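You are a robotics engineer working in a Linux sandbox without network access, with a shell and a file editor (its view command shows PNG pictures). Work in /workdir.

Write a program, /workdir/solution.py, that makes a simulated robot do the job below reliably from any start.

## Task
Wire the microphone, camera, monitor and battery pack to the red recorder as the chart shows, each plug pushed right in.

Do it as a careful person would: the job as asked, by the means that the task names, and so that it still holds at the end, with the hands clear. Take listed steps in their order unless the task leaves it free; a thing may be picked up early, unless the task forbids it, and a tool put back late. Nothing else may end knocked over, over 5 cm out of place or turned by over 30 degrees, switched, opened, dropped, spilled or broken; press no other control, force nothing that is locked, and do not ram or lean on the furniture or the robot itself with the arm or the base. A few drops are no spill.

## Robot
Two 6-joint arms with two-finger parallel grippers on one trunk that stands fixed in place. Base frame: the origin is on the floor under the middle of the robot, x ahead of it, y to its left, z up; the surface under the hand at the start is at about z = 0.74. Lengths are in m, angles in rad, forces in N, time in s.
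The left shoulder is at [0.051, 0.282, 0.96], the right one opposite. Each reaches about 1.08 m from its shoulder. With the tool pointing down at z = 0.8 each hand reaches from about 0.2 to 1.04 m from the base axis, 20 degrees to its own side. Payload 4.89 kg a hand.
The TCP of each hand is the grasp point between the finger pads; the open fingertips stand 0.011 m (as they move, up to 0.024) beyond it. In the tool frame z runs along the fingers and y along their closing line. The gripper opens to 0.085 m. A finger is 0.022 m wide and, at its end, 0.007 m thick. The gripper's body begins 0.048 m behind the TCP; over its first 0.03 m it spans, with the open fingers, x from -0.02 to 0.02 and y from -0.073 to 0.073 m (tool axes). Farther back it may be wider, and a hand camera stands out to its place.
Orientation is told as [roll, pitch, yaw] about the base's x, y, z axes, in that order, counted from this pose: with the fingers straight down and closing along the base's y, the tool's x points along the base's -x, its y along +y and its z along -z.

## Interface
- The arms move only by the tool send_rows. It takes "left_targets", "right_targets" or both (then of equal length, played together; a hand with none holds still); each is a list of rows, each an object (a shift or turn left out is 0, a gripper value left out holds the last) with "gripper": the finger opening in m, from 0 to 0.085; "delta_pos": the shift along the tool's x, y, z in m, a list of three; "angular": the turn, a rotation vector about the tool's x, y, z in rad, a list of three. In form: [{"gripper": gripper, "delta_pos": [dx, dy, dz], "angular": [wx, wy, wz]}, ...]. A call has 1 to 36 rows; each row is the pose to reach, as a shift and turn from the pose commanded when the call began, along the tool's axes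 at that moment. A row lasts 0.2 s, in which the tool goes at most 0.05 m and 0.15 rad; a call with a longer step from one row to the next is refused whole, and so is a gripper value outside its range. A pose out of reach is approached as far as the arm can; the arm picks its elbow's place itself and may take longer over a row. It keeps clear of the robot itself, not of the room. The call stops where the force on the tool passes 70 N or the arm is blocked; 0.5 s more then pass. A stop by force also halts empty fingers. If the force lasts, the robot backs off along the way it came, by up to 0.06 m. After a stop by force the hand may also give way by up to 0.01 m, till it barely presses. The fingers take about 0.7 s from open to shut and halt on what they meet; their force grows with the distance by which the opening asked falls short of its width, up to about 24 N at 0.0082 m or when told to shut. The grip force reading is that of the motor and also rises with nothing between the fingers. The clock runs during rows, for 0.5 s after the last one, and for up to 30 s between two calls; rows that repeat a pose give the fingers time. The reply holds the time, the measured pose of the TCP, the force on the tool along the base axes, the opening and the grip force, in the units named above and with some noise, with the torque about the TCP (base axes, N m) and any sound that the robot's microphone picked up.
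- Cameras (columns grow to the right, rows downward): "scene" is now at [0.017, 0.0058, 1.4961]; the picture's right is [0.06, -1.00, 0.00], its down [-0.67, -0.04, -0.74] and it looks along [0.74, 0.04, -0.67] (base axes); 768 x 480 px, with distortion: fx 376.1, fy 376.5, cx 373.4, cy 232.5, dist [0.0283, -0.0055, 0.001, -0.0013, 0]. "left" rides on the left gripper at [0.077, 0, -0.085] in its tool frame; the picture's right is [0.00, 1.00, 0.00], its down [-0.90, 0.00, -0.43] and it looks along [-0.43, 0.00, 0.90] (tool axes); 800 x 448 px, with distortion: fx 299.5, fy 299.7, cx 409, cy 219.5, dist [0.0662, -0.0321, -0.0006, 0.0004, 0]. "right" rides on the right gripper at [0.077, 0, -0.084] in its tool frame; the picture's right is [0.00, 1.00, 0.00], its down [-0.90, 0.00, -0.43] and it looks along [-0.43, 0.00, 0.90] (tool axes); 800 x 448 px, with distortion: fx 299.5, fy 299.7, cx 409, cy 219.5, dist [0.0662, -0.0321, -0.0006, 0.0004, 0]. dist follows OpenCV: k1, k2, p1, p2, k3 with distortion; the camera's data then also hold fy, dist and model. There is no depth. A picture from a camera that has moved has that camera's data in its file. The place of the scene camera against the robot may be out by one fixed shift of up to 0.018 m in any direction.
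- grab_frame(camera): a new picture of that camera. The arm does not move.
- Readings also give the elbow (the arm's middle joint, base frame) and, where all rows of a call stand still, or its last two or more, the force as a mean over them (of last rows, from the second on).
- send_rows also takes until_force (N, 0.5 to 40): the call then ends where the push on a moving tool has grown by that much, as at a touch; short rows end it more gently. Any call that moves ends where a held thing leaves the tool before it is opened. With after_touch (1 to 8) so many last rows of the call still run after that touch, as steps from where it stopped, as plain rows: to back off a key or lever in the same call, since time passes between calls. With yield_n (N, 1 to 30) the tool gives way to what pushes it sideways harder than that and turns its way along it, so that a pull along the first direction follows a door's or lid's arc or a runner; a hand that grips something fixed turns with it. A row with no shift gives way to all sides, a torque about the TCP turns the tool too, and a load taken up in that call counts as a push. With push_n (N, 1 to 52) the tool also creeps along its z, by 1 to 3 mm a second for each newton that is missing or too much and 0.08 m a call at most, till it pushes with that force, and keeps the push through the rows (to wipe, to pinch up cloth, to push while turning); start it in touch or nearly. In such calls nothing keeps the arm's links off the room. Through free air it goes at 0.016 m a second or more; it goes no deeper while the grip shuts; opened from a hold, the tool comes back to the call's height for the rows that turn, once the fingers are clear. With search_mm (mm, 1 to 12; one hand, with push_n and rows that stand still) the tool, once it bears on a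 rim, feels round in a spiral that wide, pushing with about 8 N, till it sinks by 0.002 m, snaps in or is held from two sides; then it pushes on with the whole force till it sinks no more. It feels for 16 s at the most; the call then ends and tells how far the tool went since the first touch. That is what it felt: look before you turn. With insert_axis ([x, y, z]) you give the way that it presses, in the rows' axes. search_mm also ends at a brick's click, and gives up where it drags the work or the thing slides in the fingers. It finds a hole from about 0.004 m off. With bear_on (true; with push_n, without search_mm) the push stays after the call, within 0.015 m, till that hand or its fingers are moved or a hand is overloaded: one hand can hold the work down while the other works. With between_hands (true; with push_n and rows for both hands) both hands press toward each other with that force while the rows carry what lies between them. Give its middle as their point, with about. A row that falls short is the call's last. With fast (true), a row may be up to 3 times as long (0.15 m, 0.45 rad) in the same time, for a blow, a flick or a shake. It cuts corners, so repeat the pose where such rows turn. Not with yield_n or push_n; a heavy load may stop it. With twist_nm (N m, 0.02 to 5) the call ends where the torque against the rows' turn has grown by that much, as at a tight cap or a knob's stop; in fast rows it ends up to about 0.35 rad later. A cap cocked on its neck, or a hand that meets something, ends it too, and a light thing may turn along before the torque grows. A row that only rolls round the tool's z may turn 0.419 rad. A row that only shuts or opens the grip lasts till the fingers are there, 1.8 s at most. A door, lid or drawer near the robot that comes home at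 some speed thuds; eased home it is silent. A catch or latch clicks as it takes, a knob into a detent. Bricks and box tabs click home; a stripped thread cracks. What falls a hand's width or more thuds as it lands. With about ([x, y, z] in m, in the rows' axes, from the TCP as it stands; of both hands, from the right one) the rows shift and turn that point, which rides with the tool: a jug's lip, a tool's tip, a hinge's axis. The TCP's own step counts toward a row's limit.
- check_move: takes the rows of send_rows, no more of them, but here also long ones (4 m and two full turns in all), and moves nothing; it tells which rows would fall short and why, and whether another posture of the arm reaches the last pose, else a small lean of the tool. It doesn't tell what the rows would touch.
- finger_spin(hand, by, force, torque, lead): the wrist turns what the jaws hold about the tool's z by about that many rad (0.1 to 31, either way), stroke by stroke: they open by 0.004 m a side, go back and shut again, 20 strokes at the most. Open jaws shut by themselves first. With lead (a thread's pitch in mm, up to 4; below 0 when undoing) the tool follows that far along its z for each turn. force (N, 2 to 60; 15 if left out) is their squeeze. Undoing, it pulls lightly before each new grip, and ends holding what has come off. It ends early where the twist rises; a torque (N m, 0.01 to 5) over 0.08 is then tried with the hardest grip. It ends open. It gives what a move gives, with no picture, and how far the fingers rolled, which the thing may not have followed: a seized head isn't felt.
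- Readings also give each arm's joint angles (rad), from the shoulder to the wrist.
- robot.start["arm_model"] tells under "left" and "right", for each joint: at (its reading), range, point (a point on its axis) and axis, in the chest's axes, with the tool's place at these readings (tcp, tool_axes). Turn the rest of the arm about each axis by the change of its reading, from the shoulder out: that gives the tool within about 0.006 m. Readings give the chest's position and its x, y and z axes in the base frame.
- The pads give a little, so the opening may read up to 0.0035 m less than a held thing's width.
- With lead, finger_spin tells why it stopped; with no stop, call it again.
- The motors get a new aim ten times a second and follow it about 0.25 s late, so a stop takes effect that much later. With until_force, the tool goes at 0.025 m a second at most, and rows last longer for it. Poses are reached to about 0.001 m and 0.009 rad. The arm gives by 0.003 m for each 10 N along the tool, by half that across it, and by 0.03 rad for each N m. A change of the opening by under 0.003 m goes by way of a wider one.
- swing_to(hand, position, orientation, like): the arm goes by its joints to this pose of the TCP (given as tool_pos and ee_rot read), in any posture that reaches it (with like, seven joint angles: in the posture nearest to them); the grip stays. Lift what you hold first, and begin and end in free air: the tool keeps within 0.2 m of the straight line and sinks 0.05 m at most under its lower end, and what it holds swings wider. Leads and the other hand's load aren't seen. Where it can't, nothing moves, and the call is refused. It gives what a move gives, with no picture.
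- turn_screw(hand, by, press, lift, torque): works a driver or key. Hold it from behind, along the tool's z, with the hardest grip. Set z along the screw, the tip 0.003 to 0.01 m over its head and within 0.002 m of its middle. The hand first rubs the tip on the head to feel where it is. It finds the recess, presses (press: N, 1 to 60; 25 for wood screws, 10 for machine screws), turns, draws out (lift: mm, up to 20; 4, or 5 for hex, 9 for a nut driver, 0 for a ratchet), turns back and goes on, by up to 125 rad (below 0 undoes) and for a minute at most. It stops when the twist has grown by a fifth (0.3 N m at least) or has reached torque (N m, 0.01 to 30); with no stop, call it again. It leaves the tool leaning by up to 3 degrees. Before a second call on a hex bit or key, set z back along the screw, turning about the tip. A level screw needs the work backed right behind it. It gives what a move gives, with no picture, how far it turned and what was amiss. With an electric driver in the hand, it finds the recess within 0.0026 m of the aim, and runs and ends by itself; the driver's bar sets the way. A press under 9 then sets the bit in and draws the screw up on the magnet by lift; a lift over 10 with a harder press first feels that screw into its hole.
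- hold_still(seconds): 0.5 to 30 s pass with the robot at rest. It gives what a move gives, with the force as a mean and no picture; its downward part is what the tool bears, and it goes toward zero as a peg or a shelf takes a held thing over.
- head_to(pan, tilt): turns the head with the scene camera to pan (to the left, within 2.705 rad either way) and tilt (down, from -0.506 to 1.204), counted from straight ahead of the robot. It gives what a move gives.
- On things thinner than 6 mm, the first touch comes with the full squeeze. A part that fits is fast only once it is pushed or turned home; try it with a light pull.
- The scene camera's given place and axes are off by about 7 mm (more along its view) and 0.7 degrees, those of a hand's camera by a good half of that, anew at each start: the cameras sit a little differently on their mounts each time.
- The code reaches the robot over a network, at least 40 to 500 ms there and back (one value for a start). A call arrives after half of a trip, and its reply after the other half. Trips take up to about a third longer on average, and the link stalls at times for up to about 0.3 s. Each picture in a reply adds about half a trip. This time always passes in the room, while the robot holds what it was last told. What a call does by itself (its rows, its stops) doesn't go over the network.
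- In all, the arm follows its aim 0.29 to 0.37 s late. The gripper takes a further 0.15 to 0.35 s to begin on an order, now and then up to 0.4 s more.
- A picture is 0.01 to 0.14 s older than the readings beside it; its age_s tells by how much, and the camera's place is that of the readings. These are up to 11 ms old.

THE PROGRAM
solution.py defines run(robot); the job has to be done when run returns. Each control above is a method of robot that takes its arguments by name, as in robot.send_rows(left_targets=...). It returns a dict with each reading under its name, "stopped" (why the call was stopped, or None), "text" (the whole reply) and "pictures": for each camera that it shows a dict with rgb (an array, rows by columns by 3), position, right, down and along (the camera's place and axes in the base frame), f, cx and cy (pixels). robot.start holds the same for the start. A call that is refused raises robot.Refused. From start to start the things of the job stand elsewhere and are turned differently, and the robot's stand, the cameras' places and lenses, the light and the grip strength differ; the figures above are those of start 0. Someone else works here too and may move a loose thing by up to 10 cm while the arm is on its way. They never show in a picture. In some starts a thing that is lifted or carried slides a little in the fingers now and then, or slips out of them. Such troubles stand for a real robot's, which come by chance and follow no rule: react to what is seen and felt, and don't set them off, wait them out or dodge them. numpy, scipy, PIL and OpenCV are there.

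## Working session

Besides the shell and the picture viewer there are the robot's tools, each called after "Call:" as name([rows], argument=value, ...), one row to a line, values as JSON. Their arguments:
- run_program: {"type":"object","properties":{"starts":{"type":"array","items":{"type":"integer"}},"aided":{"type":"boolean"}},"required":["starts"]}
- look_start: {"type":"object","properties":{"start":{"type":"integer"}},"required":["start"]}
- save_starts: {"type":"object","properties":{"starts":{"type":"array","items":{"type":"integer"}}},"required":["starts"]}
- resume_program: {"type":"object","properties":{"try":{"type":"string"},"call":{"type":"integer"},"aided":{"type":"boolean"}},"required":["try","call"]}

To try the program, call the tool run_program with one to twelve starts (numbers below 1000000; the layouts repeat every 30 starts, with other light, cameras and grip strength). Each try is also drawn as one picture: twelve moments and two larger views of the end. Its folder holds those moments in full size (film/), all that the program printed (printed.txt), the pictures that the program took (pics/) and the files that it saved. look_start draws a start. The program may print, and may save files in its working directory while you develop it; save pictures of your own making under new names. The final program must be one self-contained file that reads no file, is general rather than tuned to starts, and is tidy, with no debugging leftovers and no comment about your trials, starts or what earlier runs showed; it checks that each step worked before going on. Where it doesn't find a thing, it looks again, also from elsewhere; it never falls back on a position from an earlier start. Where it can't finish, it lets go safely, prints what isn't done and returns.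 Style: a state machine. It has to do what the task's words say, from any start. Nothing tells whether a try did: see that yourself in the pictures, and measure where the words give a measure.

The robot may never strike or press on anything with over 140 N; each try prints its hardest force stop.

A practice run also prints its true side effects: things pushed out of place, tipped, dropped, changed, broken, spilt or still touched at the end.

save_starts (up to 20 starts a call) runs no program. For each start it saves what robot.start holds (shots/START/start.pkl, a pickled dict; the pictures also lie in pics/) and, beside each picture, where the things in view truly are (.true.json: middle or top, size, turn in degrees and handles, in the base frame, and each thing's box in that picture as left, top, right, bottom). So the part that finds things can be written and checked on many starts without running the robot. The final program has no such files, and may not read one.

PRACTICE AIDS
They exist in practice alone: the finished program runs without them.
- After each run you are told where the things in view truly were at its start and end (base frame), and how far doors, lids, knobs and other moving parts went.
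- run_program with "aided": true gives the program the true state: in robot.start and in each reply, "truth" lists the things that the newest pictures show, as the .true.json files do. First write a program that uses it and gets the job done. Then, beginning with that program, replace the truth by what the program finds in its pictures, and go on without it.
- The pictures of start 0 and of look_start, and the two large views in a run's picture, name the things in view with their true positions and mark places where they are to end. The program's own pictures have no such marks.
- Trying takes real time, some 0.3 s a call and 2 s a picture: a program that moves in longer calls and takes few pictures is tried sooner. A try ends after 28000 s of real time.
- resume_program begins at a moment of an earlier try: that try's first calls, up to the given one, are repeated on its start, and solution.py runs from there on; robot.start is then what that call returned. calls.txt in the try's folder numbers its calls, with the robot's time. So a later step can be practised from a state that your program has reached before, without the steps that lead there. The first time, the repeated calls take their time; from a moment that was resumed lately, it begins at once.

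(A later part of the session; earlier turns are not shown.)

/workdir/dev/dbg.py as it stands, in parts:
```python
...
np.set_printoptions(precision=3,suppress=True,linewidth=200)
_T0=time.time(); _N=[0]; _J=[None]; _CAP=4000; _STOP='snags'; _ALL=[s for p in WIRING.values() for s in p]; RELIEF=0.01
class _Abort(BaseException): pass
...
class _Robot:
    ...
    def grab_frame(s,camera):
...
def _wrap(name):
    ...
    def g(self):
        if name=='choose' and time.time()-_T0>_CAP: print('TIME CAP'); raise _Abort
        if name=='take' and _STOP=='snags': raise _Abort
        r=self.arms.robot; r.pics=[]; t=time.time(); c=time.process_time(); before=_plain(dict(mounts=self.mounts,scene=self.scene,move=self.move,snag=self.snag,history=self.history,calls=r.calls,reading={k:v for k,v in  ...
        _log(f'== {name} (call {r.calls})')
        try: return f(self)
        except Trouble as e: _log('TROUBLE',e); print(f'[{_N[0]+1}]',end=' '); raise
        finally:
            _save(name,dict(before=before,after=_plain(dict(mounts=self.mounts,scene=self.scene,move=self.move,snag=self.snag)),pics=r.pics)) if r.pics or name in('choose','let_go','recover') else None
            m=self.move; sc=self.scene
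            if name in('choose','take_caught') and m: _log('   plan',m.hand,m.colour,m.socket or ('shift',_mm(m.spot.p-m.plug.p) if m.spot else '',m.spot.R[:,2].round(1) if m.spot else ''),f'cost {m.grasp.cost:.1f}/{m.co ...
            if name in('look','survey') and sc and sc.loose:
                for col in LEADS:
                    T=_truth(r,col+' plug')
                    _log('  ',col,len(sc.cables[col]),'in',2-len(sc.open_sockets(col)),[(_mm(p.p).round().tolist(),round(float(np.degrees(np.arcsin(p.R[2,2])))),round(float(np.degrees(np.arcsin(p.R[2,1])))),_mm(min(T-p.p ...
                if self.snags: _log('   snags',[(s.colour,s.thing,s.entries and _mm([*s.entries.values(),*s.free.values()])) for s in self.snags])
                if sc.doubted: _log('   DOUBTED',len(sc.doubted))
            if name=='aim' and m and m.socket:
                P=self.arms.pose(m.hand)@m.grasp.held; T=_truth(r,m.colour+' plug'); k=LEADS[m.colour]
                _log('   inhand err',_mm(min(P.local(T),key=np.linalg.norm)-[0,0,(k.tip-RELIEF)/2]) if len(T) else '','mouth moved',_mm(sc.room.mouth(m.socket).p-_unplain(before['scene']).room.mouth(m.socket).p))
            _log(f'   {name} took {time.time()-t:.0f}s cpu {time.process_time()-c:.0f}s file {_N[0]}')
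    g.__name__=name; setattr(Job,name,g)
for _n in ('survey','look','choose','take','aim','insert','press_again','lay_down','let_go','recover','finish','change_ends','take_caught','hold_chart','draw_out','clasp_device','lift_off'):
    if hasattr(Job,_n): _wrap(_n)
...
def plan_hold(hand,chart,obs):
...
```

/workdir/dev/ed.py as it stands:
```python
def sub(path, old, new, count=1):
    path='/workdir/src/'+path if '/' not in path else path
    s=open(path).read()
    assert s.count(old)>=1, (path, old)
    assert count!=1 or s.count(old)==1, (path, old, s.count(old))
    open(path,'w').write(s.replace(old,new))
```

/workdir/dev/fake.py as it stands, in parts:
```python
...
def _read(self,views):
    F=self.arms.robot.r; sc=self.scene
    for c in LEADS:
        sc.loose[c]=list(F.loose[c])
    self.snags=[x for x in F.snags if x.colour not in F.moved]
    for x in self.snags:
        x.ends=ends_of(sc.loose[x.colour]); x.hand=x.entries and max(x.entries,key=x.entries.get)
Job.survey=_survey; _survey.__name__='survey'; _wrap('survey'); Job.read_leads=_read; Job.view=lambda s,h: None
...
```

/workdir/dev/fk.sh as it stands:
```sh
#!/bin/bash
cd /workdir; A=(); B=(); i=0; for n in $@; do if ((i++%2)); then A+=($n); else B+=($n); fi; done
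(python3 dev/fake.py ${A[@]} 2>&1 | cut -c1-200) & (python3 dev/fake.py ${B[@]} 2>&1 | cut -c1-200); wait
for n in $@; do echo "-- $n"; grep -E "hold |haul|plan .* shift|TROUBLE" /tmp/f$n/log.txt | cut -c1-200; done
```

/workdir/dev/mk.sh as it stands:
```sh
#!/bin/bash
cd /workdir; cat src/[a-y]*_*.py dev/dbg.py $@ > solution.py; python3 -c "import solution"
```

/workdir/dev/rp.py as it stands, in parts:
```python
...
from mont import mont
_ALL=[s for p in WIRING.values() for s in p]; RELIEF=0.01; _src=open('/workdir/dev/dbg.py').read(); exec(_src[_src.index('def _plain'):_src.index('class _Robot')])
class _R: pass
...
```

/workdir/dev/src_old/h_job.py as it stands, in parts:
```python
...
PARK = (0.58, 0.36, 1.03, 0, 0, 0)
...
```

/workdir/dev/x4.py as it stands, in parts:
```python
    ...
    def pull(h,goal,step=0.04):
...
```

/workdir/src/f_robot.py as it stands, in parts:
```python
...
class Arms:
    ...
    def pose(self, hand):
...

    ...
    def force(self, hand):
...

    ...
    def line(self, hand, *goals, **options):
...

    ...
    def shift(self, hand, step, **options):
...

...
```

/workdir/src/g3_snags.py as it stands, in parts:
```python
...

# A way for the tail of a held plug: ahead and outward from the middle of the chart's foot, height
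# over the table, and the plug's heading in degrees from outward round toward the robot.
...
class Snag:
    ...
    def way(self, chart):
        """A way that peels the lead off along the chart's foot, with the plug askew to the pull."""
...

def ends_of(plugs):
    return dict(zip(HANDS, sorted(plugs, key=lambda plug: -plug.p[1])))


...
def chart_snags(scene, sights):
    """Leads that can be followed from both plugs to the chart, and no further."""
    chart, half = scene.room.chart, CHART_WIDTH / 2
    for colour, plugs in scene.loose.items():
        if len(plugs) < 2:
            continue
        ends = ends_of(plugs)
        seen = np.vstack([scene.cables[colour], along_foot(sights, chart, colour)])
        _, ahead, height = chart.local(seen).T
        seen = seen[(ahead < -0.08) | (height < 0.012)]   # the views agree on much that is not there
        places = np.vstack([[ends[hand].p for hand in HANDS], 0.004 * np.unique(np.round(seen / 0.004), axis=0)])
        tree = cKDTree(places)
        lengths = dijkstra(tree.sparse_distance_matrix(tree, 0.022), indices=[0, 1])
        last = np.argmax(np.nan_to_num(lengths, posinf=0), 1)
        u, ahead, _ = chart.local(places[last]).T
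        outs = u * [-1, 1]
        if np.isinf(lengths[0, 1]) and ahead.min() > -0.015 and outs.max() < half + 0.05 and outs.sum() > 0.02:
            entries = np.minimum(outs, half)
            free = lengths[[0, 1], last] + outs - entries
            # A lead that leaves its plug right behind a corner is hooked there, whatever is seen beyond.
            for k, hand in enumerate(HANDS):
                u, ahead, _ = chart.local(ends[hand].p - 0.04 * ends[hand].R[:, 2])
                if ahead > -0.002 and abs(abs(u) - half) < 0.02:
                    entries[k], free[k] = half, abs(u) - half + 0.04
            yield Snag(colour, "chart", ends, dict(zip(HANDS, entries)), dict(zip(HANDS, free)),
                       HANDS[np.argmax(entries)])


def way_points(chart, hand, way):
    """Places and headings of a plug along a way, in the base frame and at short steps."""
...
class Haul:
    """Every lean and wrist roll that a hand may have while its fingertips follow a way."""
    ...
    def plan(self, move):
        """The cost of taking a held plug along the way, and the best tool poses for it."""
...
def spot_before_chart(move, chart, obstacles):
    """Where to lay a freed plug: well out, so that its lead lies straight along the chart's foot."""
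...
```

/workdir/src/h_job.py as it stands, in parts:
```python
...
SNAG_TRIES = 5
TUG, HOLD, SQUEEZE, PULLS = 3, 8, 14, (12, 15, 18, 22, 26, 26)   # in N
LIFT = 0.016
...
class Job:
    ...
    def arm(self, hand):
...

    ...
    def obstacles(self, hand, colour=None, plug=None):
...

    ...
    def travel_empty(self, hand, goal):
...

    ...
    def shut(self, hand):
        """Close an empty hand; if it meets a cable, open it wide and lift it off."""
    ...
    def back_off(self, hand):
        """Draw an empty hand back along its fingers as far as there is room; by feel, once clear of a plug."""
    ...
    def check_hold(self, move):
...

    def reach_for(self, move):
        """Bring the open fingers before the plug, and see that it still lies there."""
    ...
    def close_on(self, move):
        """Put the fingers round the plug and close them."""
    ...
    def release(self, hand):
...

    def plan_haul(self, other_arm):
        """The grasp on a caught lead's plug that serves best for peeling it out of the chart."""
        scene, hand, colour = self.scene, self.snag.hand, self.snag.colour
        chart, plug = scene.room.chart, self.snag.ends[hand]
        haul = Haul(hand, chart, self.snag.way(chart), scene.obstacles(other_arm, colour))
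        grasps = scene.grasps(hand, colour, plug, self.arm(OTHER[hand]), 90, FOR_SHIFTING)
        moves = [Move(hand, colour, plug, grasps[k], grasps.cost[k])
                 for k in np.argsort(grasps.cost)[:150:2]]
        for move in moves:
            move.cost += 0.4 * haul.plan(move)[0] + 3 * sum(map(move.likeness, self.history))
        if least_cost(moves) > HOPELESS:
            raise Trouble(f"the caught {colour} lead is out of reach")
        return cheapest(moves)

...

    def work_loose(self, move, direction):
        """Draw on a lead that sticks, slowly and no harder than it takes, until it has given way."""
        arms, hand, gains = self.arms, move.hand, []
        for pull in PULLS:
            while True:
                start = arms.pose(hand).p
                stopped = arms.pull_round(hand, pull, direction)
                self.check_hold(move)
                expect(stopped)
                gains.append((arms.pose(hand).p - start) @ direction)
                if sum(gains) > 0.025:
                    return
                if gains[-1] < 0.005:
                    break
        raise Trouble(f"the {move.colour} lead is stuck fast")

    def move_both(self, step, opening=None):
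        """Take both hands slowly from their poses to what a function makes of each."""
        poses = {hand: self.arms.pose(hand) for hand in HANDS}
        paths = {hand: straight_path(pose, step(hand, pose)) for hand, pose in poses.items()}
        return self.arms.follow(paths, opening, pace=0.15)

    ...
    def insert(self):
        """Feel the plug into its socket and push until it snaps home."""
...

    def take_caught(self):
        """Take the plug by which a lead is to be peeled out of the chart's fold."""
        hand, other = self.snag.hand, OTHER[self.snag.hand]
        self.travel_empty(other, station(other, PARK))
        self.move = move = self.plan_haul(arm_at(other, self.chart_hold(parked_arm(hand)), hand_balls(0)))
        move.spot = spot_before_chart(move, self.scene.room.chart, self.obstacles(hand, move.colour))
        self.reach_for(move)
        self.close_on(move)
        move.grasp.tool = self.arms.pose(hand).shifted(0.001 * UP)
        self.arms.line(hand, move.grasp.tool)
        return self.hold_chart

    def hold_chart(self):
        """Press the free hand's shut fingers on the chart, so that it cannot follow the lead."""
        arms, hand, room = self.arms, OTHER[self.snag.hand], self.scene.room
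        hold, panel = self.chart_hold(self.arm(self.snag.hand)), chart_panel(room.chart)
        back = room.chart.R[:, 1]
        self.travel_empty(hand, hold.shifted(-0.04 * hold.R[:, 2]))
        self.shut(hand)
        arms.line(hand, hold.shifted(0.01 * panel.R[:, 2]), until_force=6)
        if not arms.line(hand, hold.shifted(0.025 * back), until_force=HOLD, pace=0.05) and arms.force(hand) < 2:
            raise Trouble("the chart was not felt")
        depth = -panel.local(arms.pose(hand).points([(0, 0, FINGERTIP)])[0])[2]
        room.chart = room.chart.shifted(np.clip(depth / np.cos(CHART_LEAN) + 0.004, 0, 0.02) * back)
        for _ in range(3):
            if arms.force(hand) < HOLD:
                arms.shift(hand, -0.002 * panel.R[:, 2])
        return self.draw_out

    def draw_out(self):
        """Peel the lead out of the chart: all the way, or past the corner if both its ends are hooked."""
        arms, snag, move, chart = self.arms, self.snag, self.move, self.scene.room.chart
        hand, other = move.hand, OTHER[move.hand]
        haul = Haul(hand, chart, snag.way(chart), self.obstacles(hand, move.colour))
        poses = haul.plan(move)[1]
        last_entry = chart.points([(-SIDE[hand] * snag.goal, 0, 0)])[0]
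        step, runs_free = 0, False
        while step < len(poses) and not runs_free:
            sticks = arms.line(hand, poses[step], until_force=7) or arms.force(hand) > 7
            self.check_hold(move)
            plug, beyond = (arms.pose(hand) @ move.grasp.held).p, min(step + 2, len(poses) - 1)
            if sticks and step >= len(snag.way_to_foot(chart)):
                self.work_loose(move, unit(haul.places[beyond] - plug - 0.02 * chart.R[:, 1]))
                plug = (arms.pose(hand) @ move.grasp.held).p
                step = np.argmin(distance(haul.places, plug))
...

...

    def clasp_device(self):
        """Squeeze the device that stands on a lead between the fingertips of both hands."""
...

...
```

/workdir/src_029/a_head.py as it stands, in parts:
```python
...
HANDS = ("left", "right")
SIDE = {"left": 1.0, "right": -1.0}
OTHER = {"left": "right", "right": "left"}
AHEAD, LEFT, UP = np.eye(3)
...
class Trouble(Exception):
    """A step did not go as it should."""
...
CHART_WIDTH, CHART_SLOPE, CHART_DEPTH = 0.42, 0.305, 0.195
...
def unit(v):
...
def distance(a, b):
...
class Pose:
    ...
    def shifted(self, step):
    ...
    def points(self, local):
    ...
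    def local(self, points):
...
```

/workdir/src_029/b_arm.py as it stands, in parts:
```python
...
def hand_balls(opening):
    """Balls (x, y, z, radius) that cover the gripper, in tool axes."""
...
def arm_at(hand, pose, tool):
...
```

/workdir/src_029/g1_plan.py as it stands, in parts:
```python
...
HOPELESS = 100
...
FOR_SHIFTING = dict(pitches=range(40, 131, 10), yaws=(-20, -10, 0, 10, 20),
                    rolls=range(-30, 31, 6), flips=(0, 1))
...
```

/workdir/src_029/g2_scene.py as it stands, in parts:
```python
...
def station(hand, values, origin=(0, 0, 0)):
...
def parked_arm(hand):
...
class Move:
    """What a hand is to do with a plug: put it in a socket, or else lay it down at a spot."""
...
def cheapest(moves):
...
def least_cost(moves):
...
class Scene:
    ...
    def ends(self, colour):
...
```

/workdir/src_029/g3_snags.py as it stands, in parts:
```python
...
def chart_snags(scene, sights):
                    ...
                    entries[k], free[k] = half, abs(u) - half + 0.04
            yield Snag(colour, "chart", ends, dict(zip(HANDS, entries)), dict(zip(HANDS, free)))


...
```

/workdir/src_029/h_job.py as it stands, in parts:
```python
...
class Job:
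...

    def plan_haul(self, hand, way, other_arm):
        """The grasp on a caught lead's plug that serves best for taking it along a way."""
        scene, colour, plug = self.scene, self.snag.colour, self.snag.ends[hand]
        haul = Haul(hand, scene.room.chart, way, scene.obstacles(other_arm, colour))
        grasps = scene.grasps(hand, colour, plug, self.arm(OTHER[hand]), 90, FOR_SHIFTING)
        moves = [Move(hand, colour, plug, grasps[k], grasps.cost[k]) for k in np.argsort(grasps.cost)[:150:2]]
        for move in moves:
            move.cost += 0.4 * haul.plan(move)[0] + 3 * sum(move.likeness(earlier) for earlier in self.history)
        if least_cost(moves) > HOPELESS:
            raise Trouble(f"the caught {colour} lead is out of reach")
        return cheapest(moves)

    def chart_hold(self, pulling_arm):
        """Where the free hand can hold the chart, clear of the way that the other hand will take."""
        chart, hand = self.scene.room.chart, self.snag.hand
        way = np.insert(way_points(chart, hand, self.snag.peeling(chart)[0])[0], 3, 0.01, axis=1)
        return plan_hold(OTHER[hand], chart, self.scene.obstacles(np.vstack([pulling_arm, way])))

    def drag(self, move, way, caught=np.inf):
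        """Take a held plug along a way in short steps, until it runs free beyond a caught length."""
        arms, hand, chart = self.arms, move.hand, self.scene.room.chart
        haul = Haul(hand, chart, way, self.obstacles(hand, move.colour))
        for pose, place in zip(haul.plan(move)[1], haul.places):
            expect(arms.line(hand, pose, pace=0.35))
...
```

```bash
cd /workdir; python3 - <<'EOF'
exec(open('/workdir/dev/ed.py').read())
s=open('src/g3_snags.py').read()
a=s.index('# A way for the tail'); b=s.index('def ends_of')
s=s[:a]+'''# Ways for the tail of a held plug: ahead and outward from the middle of the chart's foot, height
# over the table, and the plug's heading in degrees from outward round toward the robot.
ROUND_CORNER = [(0.0, 0.226, 0.002, 10), (-0.009, 0.222, 0.007, 30), (-0.014, 0.212, 0.011, 55),
                (-0.016, 0.204, 0.012, 65)]
ALONG_FOOT = [(-0.017, 0.19, 0.012, 90), (-0.017, 0.165, 0.012, 115), (-0.017, 0.075, 0.012, 120)]
AND_BACK = [(-0.016, 0.11, 0.012, 90), (-0.012, 0.165, 0.004, 45)]
LED_ROUND = 0.135   # how far out the lead goes in after its plug has gone along the foot
TAIL = 0.025        # from a plug's middle to where its cable can bend
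LEANS, ROLLS = np.radians(range(-60, 61, 10)), np.radians(range(-165, 166, 15))
CLASP = 0.04        # the opening of fingers that carry a device between them


@dataclass
class Snag:
    """A lead that is caught under a device, or in the chart's fold; the dicts go by each side's hand."""
    colour: str
    thing: str
    ends: dict             # the plug
    entries: dict = None   # how far out from the chart's middle the lead goes in
    free: dict = None      # the length of the lead from the plug to there

    @property
    def both_ends(self):
        return min(self.entries.values()) > CHART_WIDTH / 2 - 0.045

    @property
    def hand(self):
        """The hand that is to peel the lead out of the chart."""
        return "left" if self.both_ends else max(self.entries, key=self.entries.get)

    @property
    def far_entry(self):
        return LED_ROUND if self.both_ends else self.entries[OTHER[self.hand]]

    @property
    def length(self):
        """From the peeling hand's plug to where the lead comes out of the chart again."""
        return self.free[self.hand] + self.entries[self.hand] + self.far_entry

    def way_to_foot(self, hand, chart):
        """A way that brings a plug before the place where its lead goes in."""
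        plug, outward = self.ends[hand], -SIDE[hand]
        u, ahead, height = chart.local(plug.p - TAIL * plug.R[:, 2])
        x, y, _ = plug.R[:, 2] @ chart.R
        heading = np.degrees(np.arctan2(-y, outward * x))
        if self.entries[hand] > CHART_WIDTH / 2 - 0.02 and ahead > -0.02:
            return [place for place in ROUND_CORNER if place[3] >= min(heading, 65)]
        return [(min(ahead, -0.016), outward * u, max(height, 0.012), heading)]

    def peeling(self):
        """A way that peels the lead off along the chart's foot, with the plug askew to the pull."""
        entry, free = self.entries[self.hand], self.free[self.hand]
        lengths = np.arange(free + 0.015, self.length + 0.14, 0.025)
        angles = np.radians(np.interp(lengths, (0.06, 0.15, 0.3), (125, 100, 85)))
        heights = np.minimum(0.42 * lengths - 0.01, 0.095)
        reach = np.sqrt((lengths - TAIL) ** 2 - heights ** 2)
        outs = np.maximum(entry + free - lengths + reach * np.cos(angles), -0.02)
        headings = np.interp(lengths, (0.08, 0.3), (85, 45))
        return np.column_stack([0.005 - reach * np.sin(angles), outs, heights, headings]).tolist()


'''+s[b:]
open('src/g3_snags.py','w').write(s)
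sub('g3_snags.py','''dict(zip(HANDS, free)),
                       HANDS[np.argmax(entries)])''','dict(zip(HANDS, free)))')
s=open('src/h_job.py').read()
a=s.index('    def plan_haul'); b=s.index('    def work_loose')
s=s[:a]+'''    def plan_haul(self, hand, way, other_arm):
        """The grasp on a caught lead's plug that serves best for taking it along a way."""
        scene, snag, chart = self.scene, self.snag, self.scene.room.chart
        colour, plug = snag.colour, snag.ends[hand]
        haul = Haul(hand, chart, snag.way_to_foot(hand, chart) + way, scene.obstacles(other_arm, colour))
        grasps = scene.grasps(hand, colour, plug, self.arm(OTHER[hand]), 90, FOR_SHIFTING)
        moves = [Move(hand, colour, plug, grasps[k], grasps.cost[k])
                 for k in np.argsort(grasps.cost)[:150:2]]
        for move in moves:
            move.cost += 0.4 * haul.plan(move)[0] + 3 * sum(map(move.likeness, self.history))
        if least_cost(moves) > HOPELESS:
            raise Trouble(f"the caught {colour} lead is out of reach")
        return cheapest(moves)

    def chart_hold(self, pulling_arm):
        """Where the free hand can hold the chart and leave the other hand room for peeling."""
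        hand, chart = self.snag.hand, self.scene.room.chart
        places, up = way_points(chart, hand, self.snag.peeling())[0], (-0.2, 0.4 * SIDE[hand], 1)
        balls = [np.insert(places + rise * np.array(up), 3, radius, axis=1)
                 for rise, radius in ((0, 0.01), (0.13, 0.03))]
        return plan_hold(OTHER[hand], chart, self.scene.obstacles(np.vstack([pulling_arm, *balls])))

'''+s[b:]
a=s.index('    def move_both')
s=s[:a]+'''    def drag(self, move, lead_in, way, enough=lambda place: False):
        """Take a held plug along a way by feel; tells whether it ran free at a place that is far enough."""
        arms, hand, chart = self.arms, move.hand, self.scene.room.chart
        haul = Haul(hand, chart, lead_in + way, self.obstacles(hand, move.colour))
        poses, places = haul.plan(move)[1], haul.places
        step, first_pull = 0, len(way_points(chart, hand, lead_in)[0])
        while step < len(poses):
            sticks = arms.line(hand, poses[step], until_force=DRAG) or arms.force(hand) > DRAG
            self.check_hold(move)
            if sticks and step >= first_pull:
                self.work_loose(move, unit(places[min(step + 1, len(poses) - 1)] - places[step - 1]))
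                step = max(step, np.argmin(distance(places, (arms.pose(hand) @ move.grasp.held).p)))
            elif arms.force(hand) < 2.5 and enough(places[step]):
                return True
            step += 1
        return False

'''+s[a:]
a=s.index('    def take_caught'); b=s.index('    def hold_chart')
s=s[:a]+'''    def take_caught(self):
        """Take the plug by which a lead is to be peeled out of the chart's fold."""
        hand, other = self.snag.hand, OTHER[self.snag.hand]
        self.travel_empty(other, station(other, PARK))
        holding_arm = arm_at(other, self.chart_hold(parked_arm(hand)), hand_balls(0))
        self.move = move = self.plan_haul(hand, self.snag.peeling(), holding_arm)
        move.spot = spot_before_chart(move, self.scene.room.chart, self.obstacles(hand, move.colour))
        self.reach_for(move)
        self.close_on(move)
        move.grasp.tool = self.arms.pose(hand).shifted(0.001 * UP)
        self.arms.line(hand, move.grasp.tool)
        return self.lead_round if self.snag.both_ends else self.hold_chart

    def lead_round(self):
        """While one hand stands against the chart's end, the other works the far end out along its foot."""
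        arms, snag, chart = self.arms, self.snag, self.scene.room.chart
        hand = OTHER[snag.hand]
        far = self.plan_haul(hand, ALONG_FOOT, self.arm(snag.hand))
        self.reach_for(far)
        self.close_on(far)
        slack = max(abs(chart.local(self.move.plug.p)[0]) - CHART_WIDTH / 2 - 0.022, 0)
        arms.shift(snag.hand, SIDE[snag.hand] * slack * chart.R[:, 0], until_force=3)
        self.drag(far, snag.way_to_foot(hand, chart), ALONG_FOOT)
        self.drag(replace(far, grasp=replace(far.grasp, tool=arms.pose(hand))), AND_BACK, [])
        self.release(hand)
        self.back_off(hand)
        return self.hold_chart

'''+s[b:]
a=s.index('    def draw_out'); b=s.index('    def clasp_device')
s=s[:a]+'''    def draw_out(self):
        """Peel the lead out of the chart, which the other hand holds."""
        snag, move, chart = self.snag, self.move, self.scene.room.chart
        other = OTHER[move.hand]
        far_entry = chart.points([(-SIDE[other] * snag.far_entry, 0, 0)])[0]
        if not self.drag(move, snag.way_to_foot(move.hand, chart), snag.peeling(),
                         lambda place: distance(place, far_entry) > snag.length + 0.05):
            raise Trouble(f"the {move.colour} lead is still caught")
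        self.snag_tries[move.colour, "chart"] = SNAG_TRIES
        self.scene.cables[move.colour] = np.zeros((0, 3))
        self.back_off(other)
        self.travel_empty(other, station(other, PARK))
        return self.lay_down

'''+s[b:]
open('src/h_job.py','w').write(s)
sub('h_job.py','TUG, HOLD, SQUEEZE, PULLS = 3, 8, 14, (12, 15, 18, 22, 26, 26)   # in N','TUG, DRAG, HOLD, SQUEEZE = 3, 7, 8, 14   # in N\nPULLS = (12, 15, 18, 22, 26, 26)')
sub('h_job.py','''        self.travel_empty(hand, hold.shifted(-0.04 * hold.R[:, 2]))
        self.shut(hand)
        arms.line(hand, hold.shifted(0.01''','''        self.travel_empty(hand, hold.shifted(-0.04 * hold.R[:, 2]))
        self.shut(hand)
        arms.line(hand, hold.shifted(0.01''')
sub('/workdir/dev/dbg.py',"'change_ends','take_caught',","'lead_round','take_caught',")
sub('/workdir/dev/fake.py',"; x.hand=x.entries and max(x.entries,key=x.entries.get)","")
sub('/workdir/dev/dbg.py',"if name=='take' and _STOP=='snags': raise _Abort","if name=='take' and _STOP=='snags': raise _Abort\n        if name=='survey' and _STOP=='snags' and self.snag and self.snag_tries.get(('red','chart'))==SNAG_TRIES: self.arms.robot.r.grab_frame(camera='scene'); raise _Abort")
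EOF
dev/fk.sh 9 11 13 17 26 27 2>&1 | grep -v haul
```

```text
--- 9
plugged 0 setbacks 1 calls 71 [] real 15s cpu 15s
Traceback (most recent call last):
  File "/workdir/dev/fake.py", line 56, in <module>
    try: run(r)
         ~~~^^^
  File "<string>", line 88, in run
  File "/workdir/src/h_job.py", line 40, in run
    state = state()
  File "<string>", line 49, in g
AttributeError: 'Fake' object has no attribute 'grab_frame'

sim 175 cpu 15
--- 13
plugged 0 setbacks 1 calls 44 [] real 9s cpu 23s
Traceback (most recent call last):
  File "/workdir/dev/fake.py", line 56, in <module>
    try: run(r)
         ~~~^^^
  File "<string>", line 88, in run
  File "/workdir/src/h_job.py", line 40, in run
    state = state()
  File "<string>", line 49, in g
AttributeError: 'Fake' object has no attribute 'grab_frame'

sim 117 cpu 8
--- 26
plugged 0 setbacks 1 calls 75 [] real 15s cpu 38s
Traceback (most recent call last):
  File "/workdir/dev/fake.py", line 56, in <module>
    try: run(r)
         ~~~^^^
  File "<string>", line 88, in run
  File "/workdir/src/h_job.py", line 40, in run
    state = state()
  File "<string>", line 49, in g
AttributeError: 'Fake' object has no attribute 'grab_frame'

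sim 182 cpu 15
--- 11
plugged 0 setbacks 1 calls 75 [] real 15s cpu 16s
Traceback (most recent call last):
  File "/workdir/dev/fake.py", line 56, in <module>
    try: run(r)
         ~~~^^^
  File "<string>", line 88, in run
  File "/workdir/src/h_job.py", line 40, in run
    state = state()
  File "<string>", line 49, in g
AttributeError: 'Fake' object has no attribute 'grab_frame'

sim 190 cpu 15
--- 17
plugged 0 setbacks 1 calls 76 [] real 15s cpu 31s
Traceback (most recent call last):
  File "/workdir/dev/fake.py", line 56, in <module>
    try: run(r)
         ~~~^^^
  File "<string>", line 88, in run
  File "/workdir/src/h_job.py", line 40, in run
    state = state()
  File "<string>", line 49, in g
AttributeError: 'Fake' object has no attribute 'grab_frame'

sim 180 cpu 15
--- 27
plugged 0 setbacks 1 calls 44 [] real 9s cpu 40s
Traceback (most recent call last):
  File "/workdir/dev/fake.py", line 56, in <module>
    try: run(r)
         ~~~^^^
  File "<string>", line 88, in run
  File "/workdir/src/h_job.py", line 40, in run
    state = state()
  File "<string>", line 49, in g
AttributeError: 'Fake' object has no attribute 'grab_frame'

sim 120 cpu 9
-- 9
   hold right across -0.0 z [ 0.44  0.37 -0.82]
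   hold right across -0.0 z [ 0.44  0.37 -0.82]
-- 11
   hold right across 14.0 z [ 0.61  0.35 -0.71]
   hold right across 14.0 z [ 0.61  0.35 -0.71]
-- 13
   hold left across 126.0 z [ 0.63 -0.11 -0.77]
   hold left across 126.0 z [ 0.63 -0.11 -0.77]
-- 17
   hold right across -0.0 z [ 0.44  0.37 -0.82]
   hold right across -0.0 z [ 0.44  0.37 -0.82]
-- 26
   hold right across 70.0 z [ 0.61  0.35 -0.71]
   hold right across 70.0 z [ 0.61  0.35 -0.71]
-- 27
   hold left across 0.0 z [ 0.38 -0.32 -0.87]
   hold left across 0.0 z [ 0.38 -0.32 -0.87]
```

```bash
cd /workdir; python3 - <<'EOF'
exec(open('/workdir/dev/ed.py').read())
sub('/workdir/dev/dbg.py',"self.arms.robot.r.grab_frame(camera='scene'); raise _Abort","raise _Abort")
sub('/workdir/dev/dbg.py',"_CAP=4000","_CAP=800")
EOF
dev/mk.sh
```

```text
(no output)
```

Call:
run_program(starts=[189,191,193,197,201,206,182,199], aided=true)

```text
start 189: the program ran to its end; ended at 278 s after 115 calls; force stops 0; side effects: red lead a is still touched; red lead b is still touched; picture: runs/033_start189/film.png
truly, at the start (base frame, m): red lead middle [0.959, -0.006, 0.746]; red plug middle [0.941, 0.254, 0.746], turned 4.0 degrees; red plug middle [0.974, -0.266, 0.747], turned 4.0 degrees; blue lead middle [0.82, 0.034, 0.743]; blue plug middle [0.822, 0.256, 0.746], turned 0.0 degrees; blue plug middle [0.818, -0.189, 0.746], turned -1.0 degrees; white lead middle [0.855, -0.005, 0.743]; white plug middle [0.855, 0.223, 0.746], turned 0.0 degrees; white plug middle [0.855, -0.233, 0.746], turned 0.0 degrees; yellow lead middle [0.89, -0.015, 0.743]; yellow plug middle [0.89, 0.242, 0.746], turned 0.0 degrees; yellow plug middle [0.89, -0.272, 0.746], turned 0.0 degrees; camera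 middle [0.679, 0.236, 0.781], turned -112.0 degrees; battery pack middle [0.682, -0.198, 0.771], turned -98.0 degrees; monitor middle [0.877, -0.387, 0.795], turned -81.0 degrees; thumb nut middle [0.715, 0.48, 0.753], turned -90.0 degrees
truly, at the end (base frame, m): red lead middle [0.947, 0.005, 0.75]; red plug middle [0.943, 0.253, 0.748], turned -7.0 degrees; red plug middle [0.918, -0.167, 0.751], turned -49.0 degrees; blue lead middle [0.82, 0.034, 0.743]; blue plug middle [0.822, 0.256, 0.746], turned 0.0 degrees; blue plug middle [0.818, -0.189, 0.746], turned -1.0 degrees; white lead middle [0.855, -0.005, 0.743]; white plug middle [0.855, 0.223, 0.746], turned 0.0 degrees; white plug middle [0.855, -0.233, 0.746], turned 0.0 degrees; yellow lead middle [0.888, -0.015, 0.743]; yellow plug middle [0.89, 0.243, 0.746], turned 0.0 degrees; yellow plug middle [0.876, -0.272, 0.746], turned -4.0 degrees; microphone middle [0.865, 0.351, 0.82], turned -103.0 degrees; wiring chart middle [1.035, 0.026, 0.873], turned -86.0 degrees; monitor middle [0.877, -0.387, 0.795], turned -81.0 degrees; recorder middle [0.727, -0.023, 0.767], turned -96.0 degrees
[4] lead_round: the red lead is stuck fast
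TIME CAP
plugged 0 setbacks 1 calls 115 [] real 803s cpu 44s

start 191: the program ran to its end; ended at 278 s after 141 calls; force stops 0; side effects: none; picture: runs/033_start191/film.png
truly, at the start (base frame, m): red lead middle [1.068, -0.08, 0.745]; red plug middle [1.052, 0.18, 0.746], turned 5.0 degrees; red plug middle [1.085, -0.339, 0.746], turned 4.0 degrees; blue lead middle [0.906, -0.026, 0.743]; blue plug middle [0.918, 0.196, 0.746], turned -3.0 degrees; blue plug middle [0.894, -0.248, 0.746], turned -3.0 degrees; white lead middle [0.949, -0.028, 0.743]; white plug middle [0.952, 0.2, 0.746], turned -1.0 degrees; white plug middle [0.945, -0.255, 0.746], turned -1.0 degrees; yellow lead middle [0.99, -0.067, 0.743]; yellow plug middle [0.992, 0.191, 0.746], turned 0.0 degrees; yellow plug middle [0.989, -0.324, 0.746], turned 0.0 degrees; battery pack middle [0.794, -0.275, 0.771], turned -117.0 degrees; recorder middle [0.831, -0.089, 0.767], turned -98.0 degrees
truly, at the end (base frame, m): red lead middle [1.043, -0.084, 0.745]; red plug middle [0.949, 0.109, 0.75], turned -169.0 degrees; red plug middle [1.0, -0.156, 0.749], turned -116.0 degrees; blue lead middle [0.906, -0.026, 0.743]; blue plug middle [0.918, 0.196, 0.746], turned -3.0 degrees; blue plug middle [0.894, -0.248, 0.746], turned -3.0 degrees; white lead middle [0.949, -0.028, 0.743]; white plug middle [0.952, 0.2, 0.746], turned -1.0 degrees; white plug middle [0.945, -0.255, 0.746], turned -1.0 degrees; yellow lead middle [0.989, -0.068, 0.743]; yellow plug middle [0.991, 0.19, 0.746], turned -1.0 degrees; yellow plug middle [0.977, -0.325, 0.746], turned -10.0 degrees; camera middle [0.785, 0.139, 0.781], turned -72.0 degrees; battery pack middle [0.794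, -0.275, 0.771], turned -117.0 degrees; microphone middle [0.91, 0.3, 0.82], turned -92.0 degrees; monitor middle [0.942, -0.432, 0.795], turned -90.0 degrees
[4] lead_round: the red lead is stuck fast
[9] draw_out: the red plug is not in the fingers
TIME CAP
plugged None setbacks 2 calls 141 ['thud'] real 801s cpu 45s

start 193: the program ran to its end; ended at 138 s after 62 calls; force stops 0; side effects: none; picture: runs/033_start193/film.png
truly, at the start (base frame, m): red lead middle [1.046, -0.013, 0.744]; red plug middle [1.038, 0.247, 0.746], turned 2.0 degrees; red plug middle [1.056, -0.272, 0.746], turned 0.0 degrees; blue lead middle [0.874, -0.011, 0.743]; blue plug middle [0.85, 0.21, 0.746], turned 6.0 degrees; blue plug middle [0.898, -0.233, 0.746], turned 6.0 degrees; white lead middle [0.947, 0.033, 0.743]; white plug middle [0.94, 0.261, 0.746], turned 2.0 degrees; white plug middle [0.953, -0.195, 0.746], turned 2.0 degrees; yellow lead middle [0.99, -0.015, 0.743]; yellow plug middle [0.99, 0.242, 0.746], turned 0.0 degrees; yellow plug middle [0.99, -0.272, 0.746], turned 0.0 degrees; camera middle [0.76, 0.21, 0.781], turned -91.0 degrees; battery pack middle [0.795, -0.27, 0.771], turned -108.0 degrees; microphone middle [0.864, 0.361, 0.82], turned -72.0 degrees; monitor middle [0.844, -0.468, 0.795], turned -86.0 degrees
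truly, at the end (base frame, m): red lead middle [1.028, -0.08, 0.754]; red plug middle [1.042, 0.166, 0.746], turned 20.0 degrees; red plug middle [1.013, -0.29, 0.747], turned -82.0 degrees; blue lead middle [0.874, -0.011, 0.743]; blue plug middle [0.85, 0.21, 0.746], turned 6.0 degrees; blue plug middle [0.898, -0.233, 0.746], turned 6.0 degrees; white lead middle [0.947, 0.033, 0.743]; white plug middle [0.94, 0.261, 0.746], turned 2.0 degrees; white plug middle [0.953, -0.195, 0.746], turned 2.0 degrees; yellow lead middle [0.99, -0.015, 0.743]; yellow plug middle [0.99, 0.243, 0.746], turned 0.0 degrees; yellow plug middle [0.99, -0.273, 0.746], turned 0.0 degrees; battery pack middle [0.795, -0.27, 0.771], turned -108.0 degrees; recorder middle [0.787, -0.047, 0.767], turned -82.0 degrees; monitor middle [0.844, -0.468, 0.795], turned -86.0 degrees; camera middle [0.76, 0.21, 0.781], turned -91.0 degrees
plugged 0 setbacks 1 calls 62 [] real 421s cpu 23s

start 197: the program ran to its end; ended at 273 s after 144 calls; force stops 0; side effects: red lead a is still touched; filming chart is still touched; picture: runs/033_start197/film.png
truly, at the start (base frame, m): red lead middle [1.017, -0.058, 0.746]; red plug middle [1.012, 0.203, 0.746], turned 1.0 degrees; red plug middle [1.02, -0.319, 0.746], turned 1.0 degrees; blue lead middle [0.87, -0.075, 0.743]; blue plug middle [0.87, 0.147, 0.746], turned 0.0 degrees; blue plug middle [0.87, -0.297, 0.746], turned 0.0 degrees; white lead middle [0.905, -0.055, 0.743]; white plug middle [0.905, 0.173, 0.746], turned 0.0 degrees; white plug middle [0.905, -0.283, 0.746], turned 0.0 degrees; yellow lead middle [0.94, -0.065, 0.743]; yellow plug middle [0.94, 0.192, 0.746], turned 0.0 degrees; yellow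 plug middle [0.94, -0.322, 0.746], turned 0.0 degrees; battery pack middle [0.727, -0.31, 0.771], turned -114.0 degrees; camera middle [0.768, 0.24, 0.781], turned -100.0 degrees; monitor middle [0.912, -0.438, 0.795], turned -75.0 degrees; recorder middle [0.772, -0.056, 0.767], turned -85.0 degrees
truly, at the end (base frame, m): red lead middle [0.976, -0.084, 0.748]; red plug middle [0.942, 0.108, 0.765], turned 84.0 degrees; red plug middle [0.944, -0.228, 0.749], turned -100.0 degrees; blue lead middle [0.87, -0.075, 0.743]; blue plug middle [0.87, 0.147, 0.746], turned 0.0 degrees; blue plug middle [0.87, -0.297, 0.746], turned 0.0 degrees; white lead middle [0.905, -0.055, 0.743]; white plug middle [0.905, 0.173, 0.746], turned 0.0 degrees; white plug middle [0.905, -0.283, 0.746], turned 0.0 degrees; yellow lead middle [0.933, -0.066, 0.743]; yellow plug middle [0.922, 0.191, 0.746], turned 7.0 degrees; yellow plug middle [0.94, -0.322, 0.746], turned 2.0 degrees; wiring chart middle [1.089, -0.085, 0.873], turned -86.0 degrees; microphone middle [0.935, 0.316, 0.82], turned -72.0 degrees; camera middle [0.768, 0.24, 0.781], turned -100.0 degrees; recorder middle [0.772, -0.056, 0.767], turned -85.0 degrees
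[4] lead_round: the red lead is stuck fast
TIME CAP
plugged 0 setbacks 1 calls 144 [] real 801s cpu 49s

start 201: the program ran to its end; ended at 245 s after 94 calls; force stops 0; side effects: none; picture: runs/033_start201/film.png
truly, at the start (base frame, m): red lead middle [0.964, -0.017, 0.746]; red plug middle [0.954, 0.243, 0.746], turned 1.0 degrees; red plug middle [0.971, -0.277, 0.748], turned 1.0 degrees; blue lead middle [0.818, -0.008, 0.743]; blue plug middle [0.82, 0.215, 0.746], turned -1.0 degrees; blue plug middle [0.815, -0.23, 0.746], turned -1.0 degrees; white lead middle [0.855, -0.005, 0.743]; white plug middle [0.855, 0.223, 0.746], turned 0.0 degrees; white plug middle [0.855, -0.233, 0.746], turned 0.0 degrees; yellow lead middle [0.892, -0.022, 0.743]; yellow plug middle [0.893, 0.235, 0.746], turned 0.0 degrees; yellow plug middle [0.893, -0.28, 0.746], turned 0.0 degrees; battery pack middle [0.673, -0.25, 0.771], turned -78.0 degrees; camera middle [0.708, 0.187, 0.781], turned -54.0 degrees; monitor middle [0.878, -0.402, 0.795], turned -111.0 degrees; microphone middle [0.815, 0.351, 0.82], turned -115.0 degrees
truly, at the end (base frame, m): red lead middle [0.906, 0.034, 0.748]; red plug middle [0.922, 0.254, 0.748], turned -15.0 degrees; red plug middle [0.862, -0.042, 0.749], turned -51.0 degrees; blue lead middle [0.818, -0.008, 0.743]; blue plug middle [0.82, 0.215, 0.746], turned -1.0 degrees; blue plug middle [0.815, -0.23, 0.746], turned -1.0 degrees; white lead middle [0.845, -0.004, 0.743]; white plug middle [0.855, 0.223, 0.746], turned 0.0 degrees; white plug middle [0.853, -0.231, 0.746], turned 12.0 degrees; yellow lead middle [0.887, -0.022, 0.743]; yellow plug middle [0.887, 0.235, 0.746], turned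 1.0 degrees; yellow plug middle [0.886, -0.279, 0.746], turned -1.0 degrees; camera middle [0.708, 0.187, 0.781], turned -54.0 degrees; microphone middle [0.815, 0.351, 0.82], turned -115.0 degrees; battery pack middle [0.673, -0.25, 0.771], turned -78.0 degrees; recorder middle [0.716, -0.015, 0.767], turned -87.0 degrees
plugged 0 setbacks 1 calls 94 [] real 754s cpu 29s

start 206: the program ran to its end; ended at 274 s after 113 calls; force stops 0; side effects: none; picture: runs/033_start206/film.png
truly, at the start (base frame, m): red lead middle [1.05, -0.01, 0.744]; red plug middle [1.05, 0.25, 0.747], turned 0.0 degrees; red plug middle [1.059, -0.269, 0.747], turned 11.0 degrees; blue lead middle [0.892, -0.12, 0.743]; blue plug middle [0.912, 0.101, 0.749], turned -8.0 degrees; blue plug middle [0.884, -0.343, 0.746], turned -2.0 degrees; white lead middle [0.881, -0.02, 0.743]; white plug middle [0.909, 0.206, 0.746], turned -8.0 degrees; white plug middle [0.852, -0.246, 0.746], turned -7.0 degrees; yellow lead middle [0.99, -0.015, 0.743]; yellow plug middle [0.99, 0.242, 0.746], turned 0.0 degrees; yellow plug middle [0.99, -0.272, 0.746], turned 0.0 degrees; battery pack middle [0.773, -0.212, 0.771], turned -92.0 degrees; camera middle [0.798, 0.191, 0.781], turned -58.0 degrees; recorder middle [0.798, -0.019, 0.767], turned -84.0 degrees; microphone middle [0.896, 0.353, 0.82], turned -98.0 degrees
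truly, at the end (base frame, m): red lead middle [1.03, -0.046, 0.752]; red plug middle [1.034, 0.197, 0.746], turned 4.0 degrees; red plug middle [1.037, -0.274, 0.749], turned 3.0 degrees; blue lead middle [0.892, -0.12, 0.743]; blue plug middle [0.912, 0.101, 0.749], turned -8.0 degrees; blue plug middle [0.884, -0.343, 0.746], turned -2.0 degrees; white lead middle [0.881, -0.02, 0.743]; white plug middle [0.909, 0.206, 0.746], turned -8.0 degrees; white plug middle [0.852, -0.246, 0.746], turned -7.0 degrees; yellow lead middle [0.989, -0.015, 0.743]; yellow plug middle [0.99, 0.243, 0.746], turned 0.0 degrees; yellow plug middle [0.989, -0.273, 0.746], turned 2.0 degrees; battery pack middle [0.773, -0.212, 0.771], turned -92.0 degrees; monitor middle [0.981, -0.389, 0.795], turned -78.0 degrees; recorder middle [0.798, -0.019, 0.767], turned -84.0 degrees; camera middle [0.798, 0.191, 0.781], turned -58.0 degrees
[4] lead_round: the red plug is not where it was seen
plugged 0 setbacks 2 calls 113 [] real 691s cpu 44s

start 182: the program ran to its end; ended at 168 s after 68 calls; force stops 0; side effects: none; picture: runs/033_start182/film.png
truly, at the start (base frame, m): red lead middle [0.969, -0.114, 0.745]; red plug middle [0.942, 0.143, 0.746], turned -1.0 degrees; red plug middle [0.993, -0.373, 0.746], turned 5.0 degrees; blue lead middle [0.814, -0.131, 0.743]; blue plug middle [0.817, 0.092, 0.746], turned -1.0 degrees; blue plug middle [0.81, -0.353, 0.746], turned -1.0 degrees; white lead middle [0.855, -0.105, 0.743]; white plug middle [0.855, 0.123, 0.746], turned 0.0 degrees; white plug middle [0.855, -0.333, 0.746], turned 0.0 degrees; yellow lead middle [0.887, -0.13, 0.743]; yellow plug middle [0.889, 0.128, 0.746], turned 0.0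 degrees; yellow plug middle [0.887, -0.387, 0.746], turned 0.0 degrees; camera middle [0.706, 0.127, 0.781], turned -115.0 degrees; microphone middle [0.86, 0.257, 0.82], turned -98.0 degrees; thumb nut middle [0.715, 0.38, 0.753], turned -90.0 degrees; battery pack middle [0.727, -0.373, 0.771], turned -85.0 degrees
truly, at the end (base frame, m): red lead middle [0.922, -0.174, 0.75]; red plug middle [0.936, 0.039, 0.746], turned -4.0 degrees; red plug middle [0.931, -0.398, 0.749], turned 7.0 degrees; blue lead middle [0.813, -0.131, 0.743]; blue plug middle [0.817, 0.092, 0.746], turned -1.0 degrees; blue plug middle [0.81, -0.353, 0.746], turned -1.0 degrees; white lead middle [0.855, -0.105, 0.743]; white plug middle [0.855, 0.123, 0.746], turned 0.0 degrees; white plug middle [0.855, -0.333, 0.746], turned 0.0 degrees; yellow lead middle [0.887, -0.13, 0.743]; yellow plug middle [0.888, 0.128, 0.746], turned -2.0 degrees; yellow plug middle [0.887, -0.387, 0.746], turned 0.0 degrees; battery pack middle [0.727, -0.373, 0.771], turned -85.0 degrees; thumb nut middle [0.715, 0.38, 0.753], turned -90.0 degrees; thumb nut middle [0.715, 0.44, 0.753], turned -90.0 degrees; recorder middle [0.736, -0.125, 0.767], turned -87.0 degrees
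plugged 0 setbacks 1 calls 68 [] real 547s cpu 26s

start 199: the program ran to its end; ended at 221 s after 91 calls; force stops 1, the hardest at 70 N; side effects: none; picture: runs/033_start199/film.png
truly, at the start (base frame, m): red lead middle [0.958, -0.067, 0.745]; red plug middle [0.966, 0.193, 0.746], turned -1.0 degrees; red plug middle [0.951, -0.326, 0.748], turned -4.0 degrees; blue lead middle [0.812, -0.066, 0.743]; blue plug middle [0.809, 0.157, 0.746], turned 1.0 degrees; blue plug middle [0.815, -0.288, 0.746], turned 1.0 degrees; white lead middle [0.857, -0.074, 0.743]; white plug middle [0.857, 0.154, 0.746], turned 0.0 degrees; white plug middle [0.856, -0.302, 0.746], turned 0.0 degrees; yellow lead middle [0.89, -0.065, 0.743]; yellow plug middle [0.89, 0.192, 0.746], turned 0.0 degrees; yellow plug middle [0.89, -0.322, 0.746], turned 0.0 degrees; battery pack middle [0.677, -0.272, 0.771], turned -63.0 degrees; camera middle [0.713, 0.182, 0.781], turned -77.0 degrees; monitor middle [0.841, -0.429, 0.795], turned -92.0 degrees; recorder middle [0.717, -0.078, 0.767], turned -104.0 degrees
truly, at the end (base frame, m): red lead middle [0.871, -0.047, 0.746]; red plug middle [0.947, 0.161, 0.748], turned -33.0 degrees; red plug middle [0.907, -0.144, 0.747], turned 89.0 degrees; blue lead middle [0.812, -0.066, 0.743]; blue plug middle [0.809, 0.157, 0.746], turned 1.0 degrees; blue plug middle [0.815, -0.288, 0.746], turned 1.0 degrees; white lead middle [0.856, -0.074, 0.743]; white plug middle [0.857, 0.154, 0.746], turned 0.0 degrees; white plug middle [0.856, -0.302, 0.746], turned 0.0 degrees; yellow lead middle [0.89, -0.065, 0.743]; yellow plug middle [0.89, 0.193, 0.746], turned 0.0 degrees; yellow plug middle [0.889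, -0.323, 0.746], turned 1.0 degrees; camera middle [0.713, 0.182, 0.781], turned -77.0 degrees; battery pack middle [0.677, -0.272, 0.771], turned -63.0 degrees; microphone middle [0.884, 0.314, 0.82], turned -89.0 degrees; recorder middle [0.717, -0.078, 0.767], turned -104.0 degrees
plugged 0 setbacks 1 calls 91 [] real 699s cpu 29s
```

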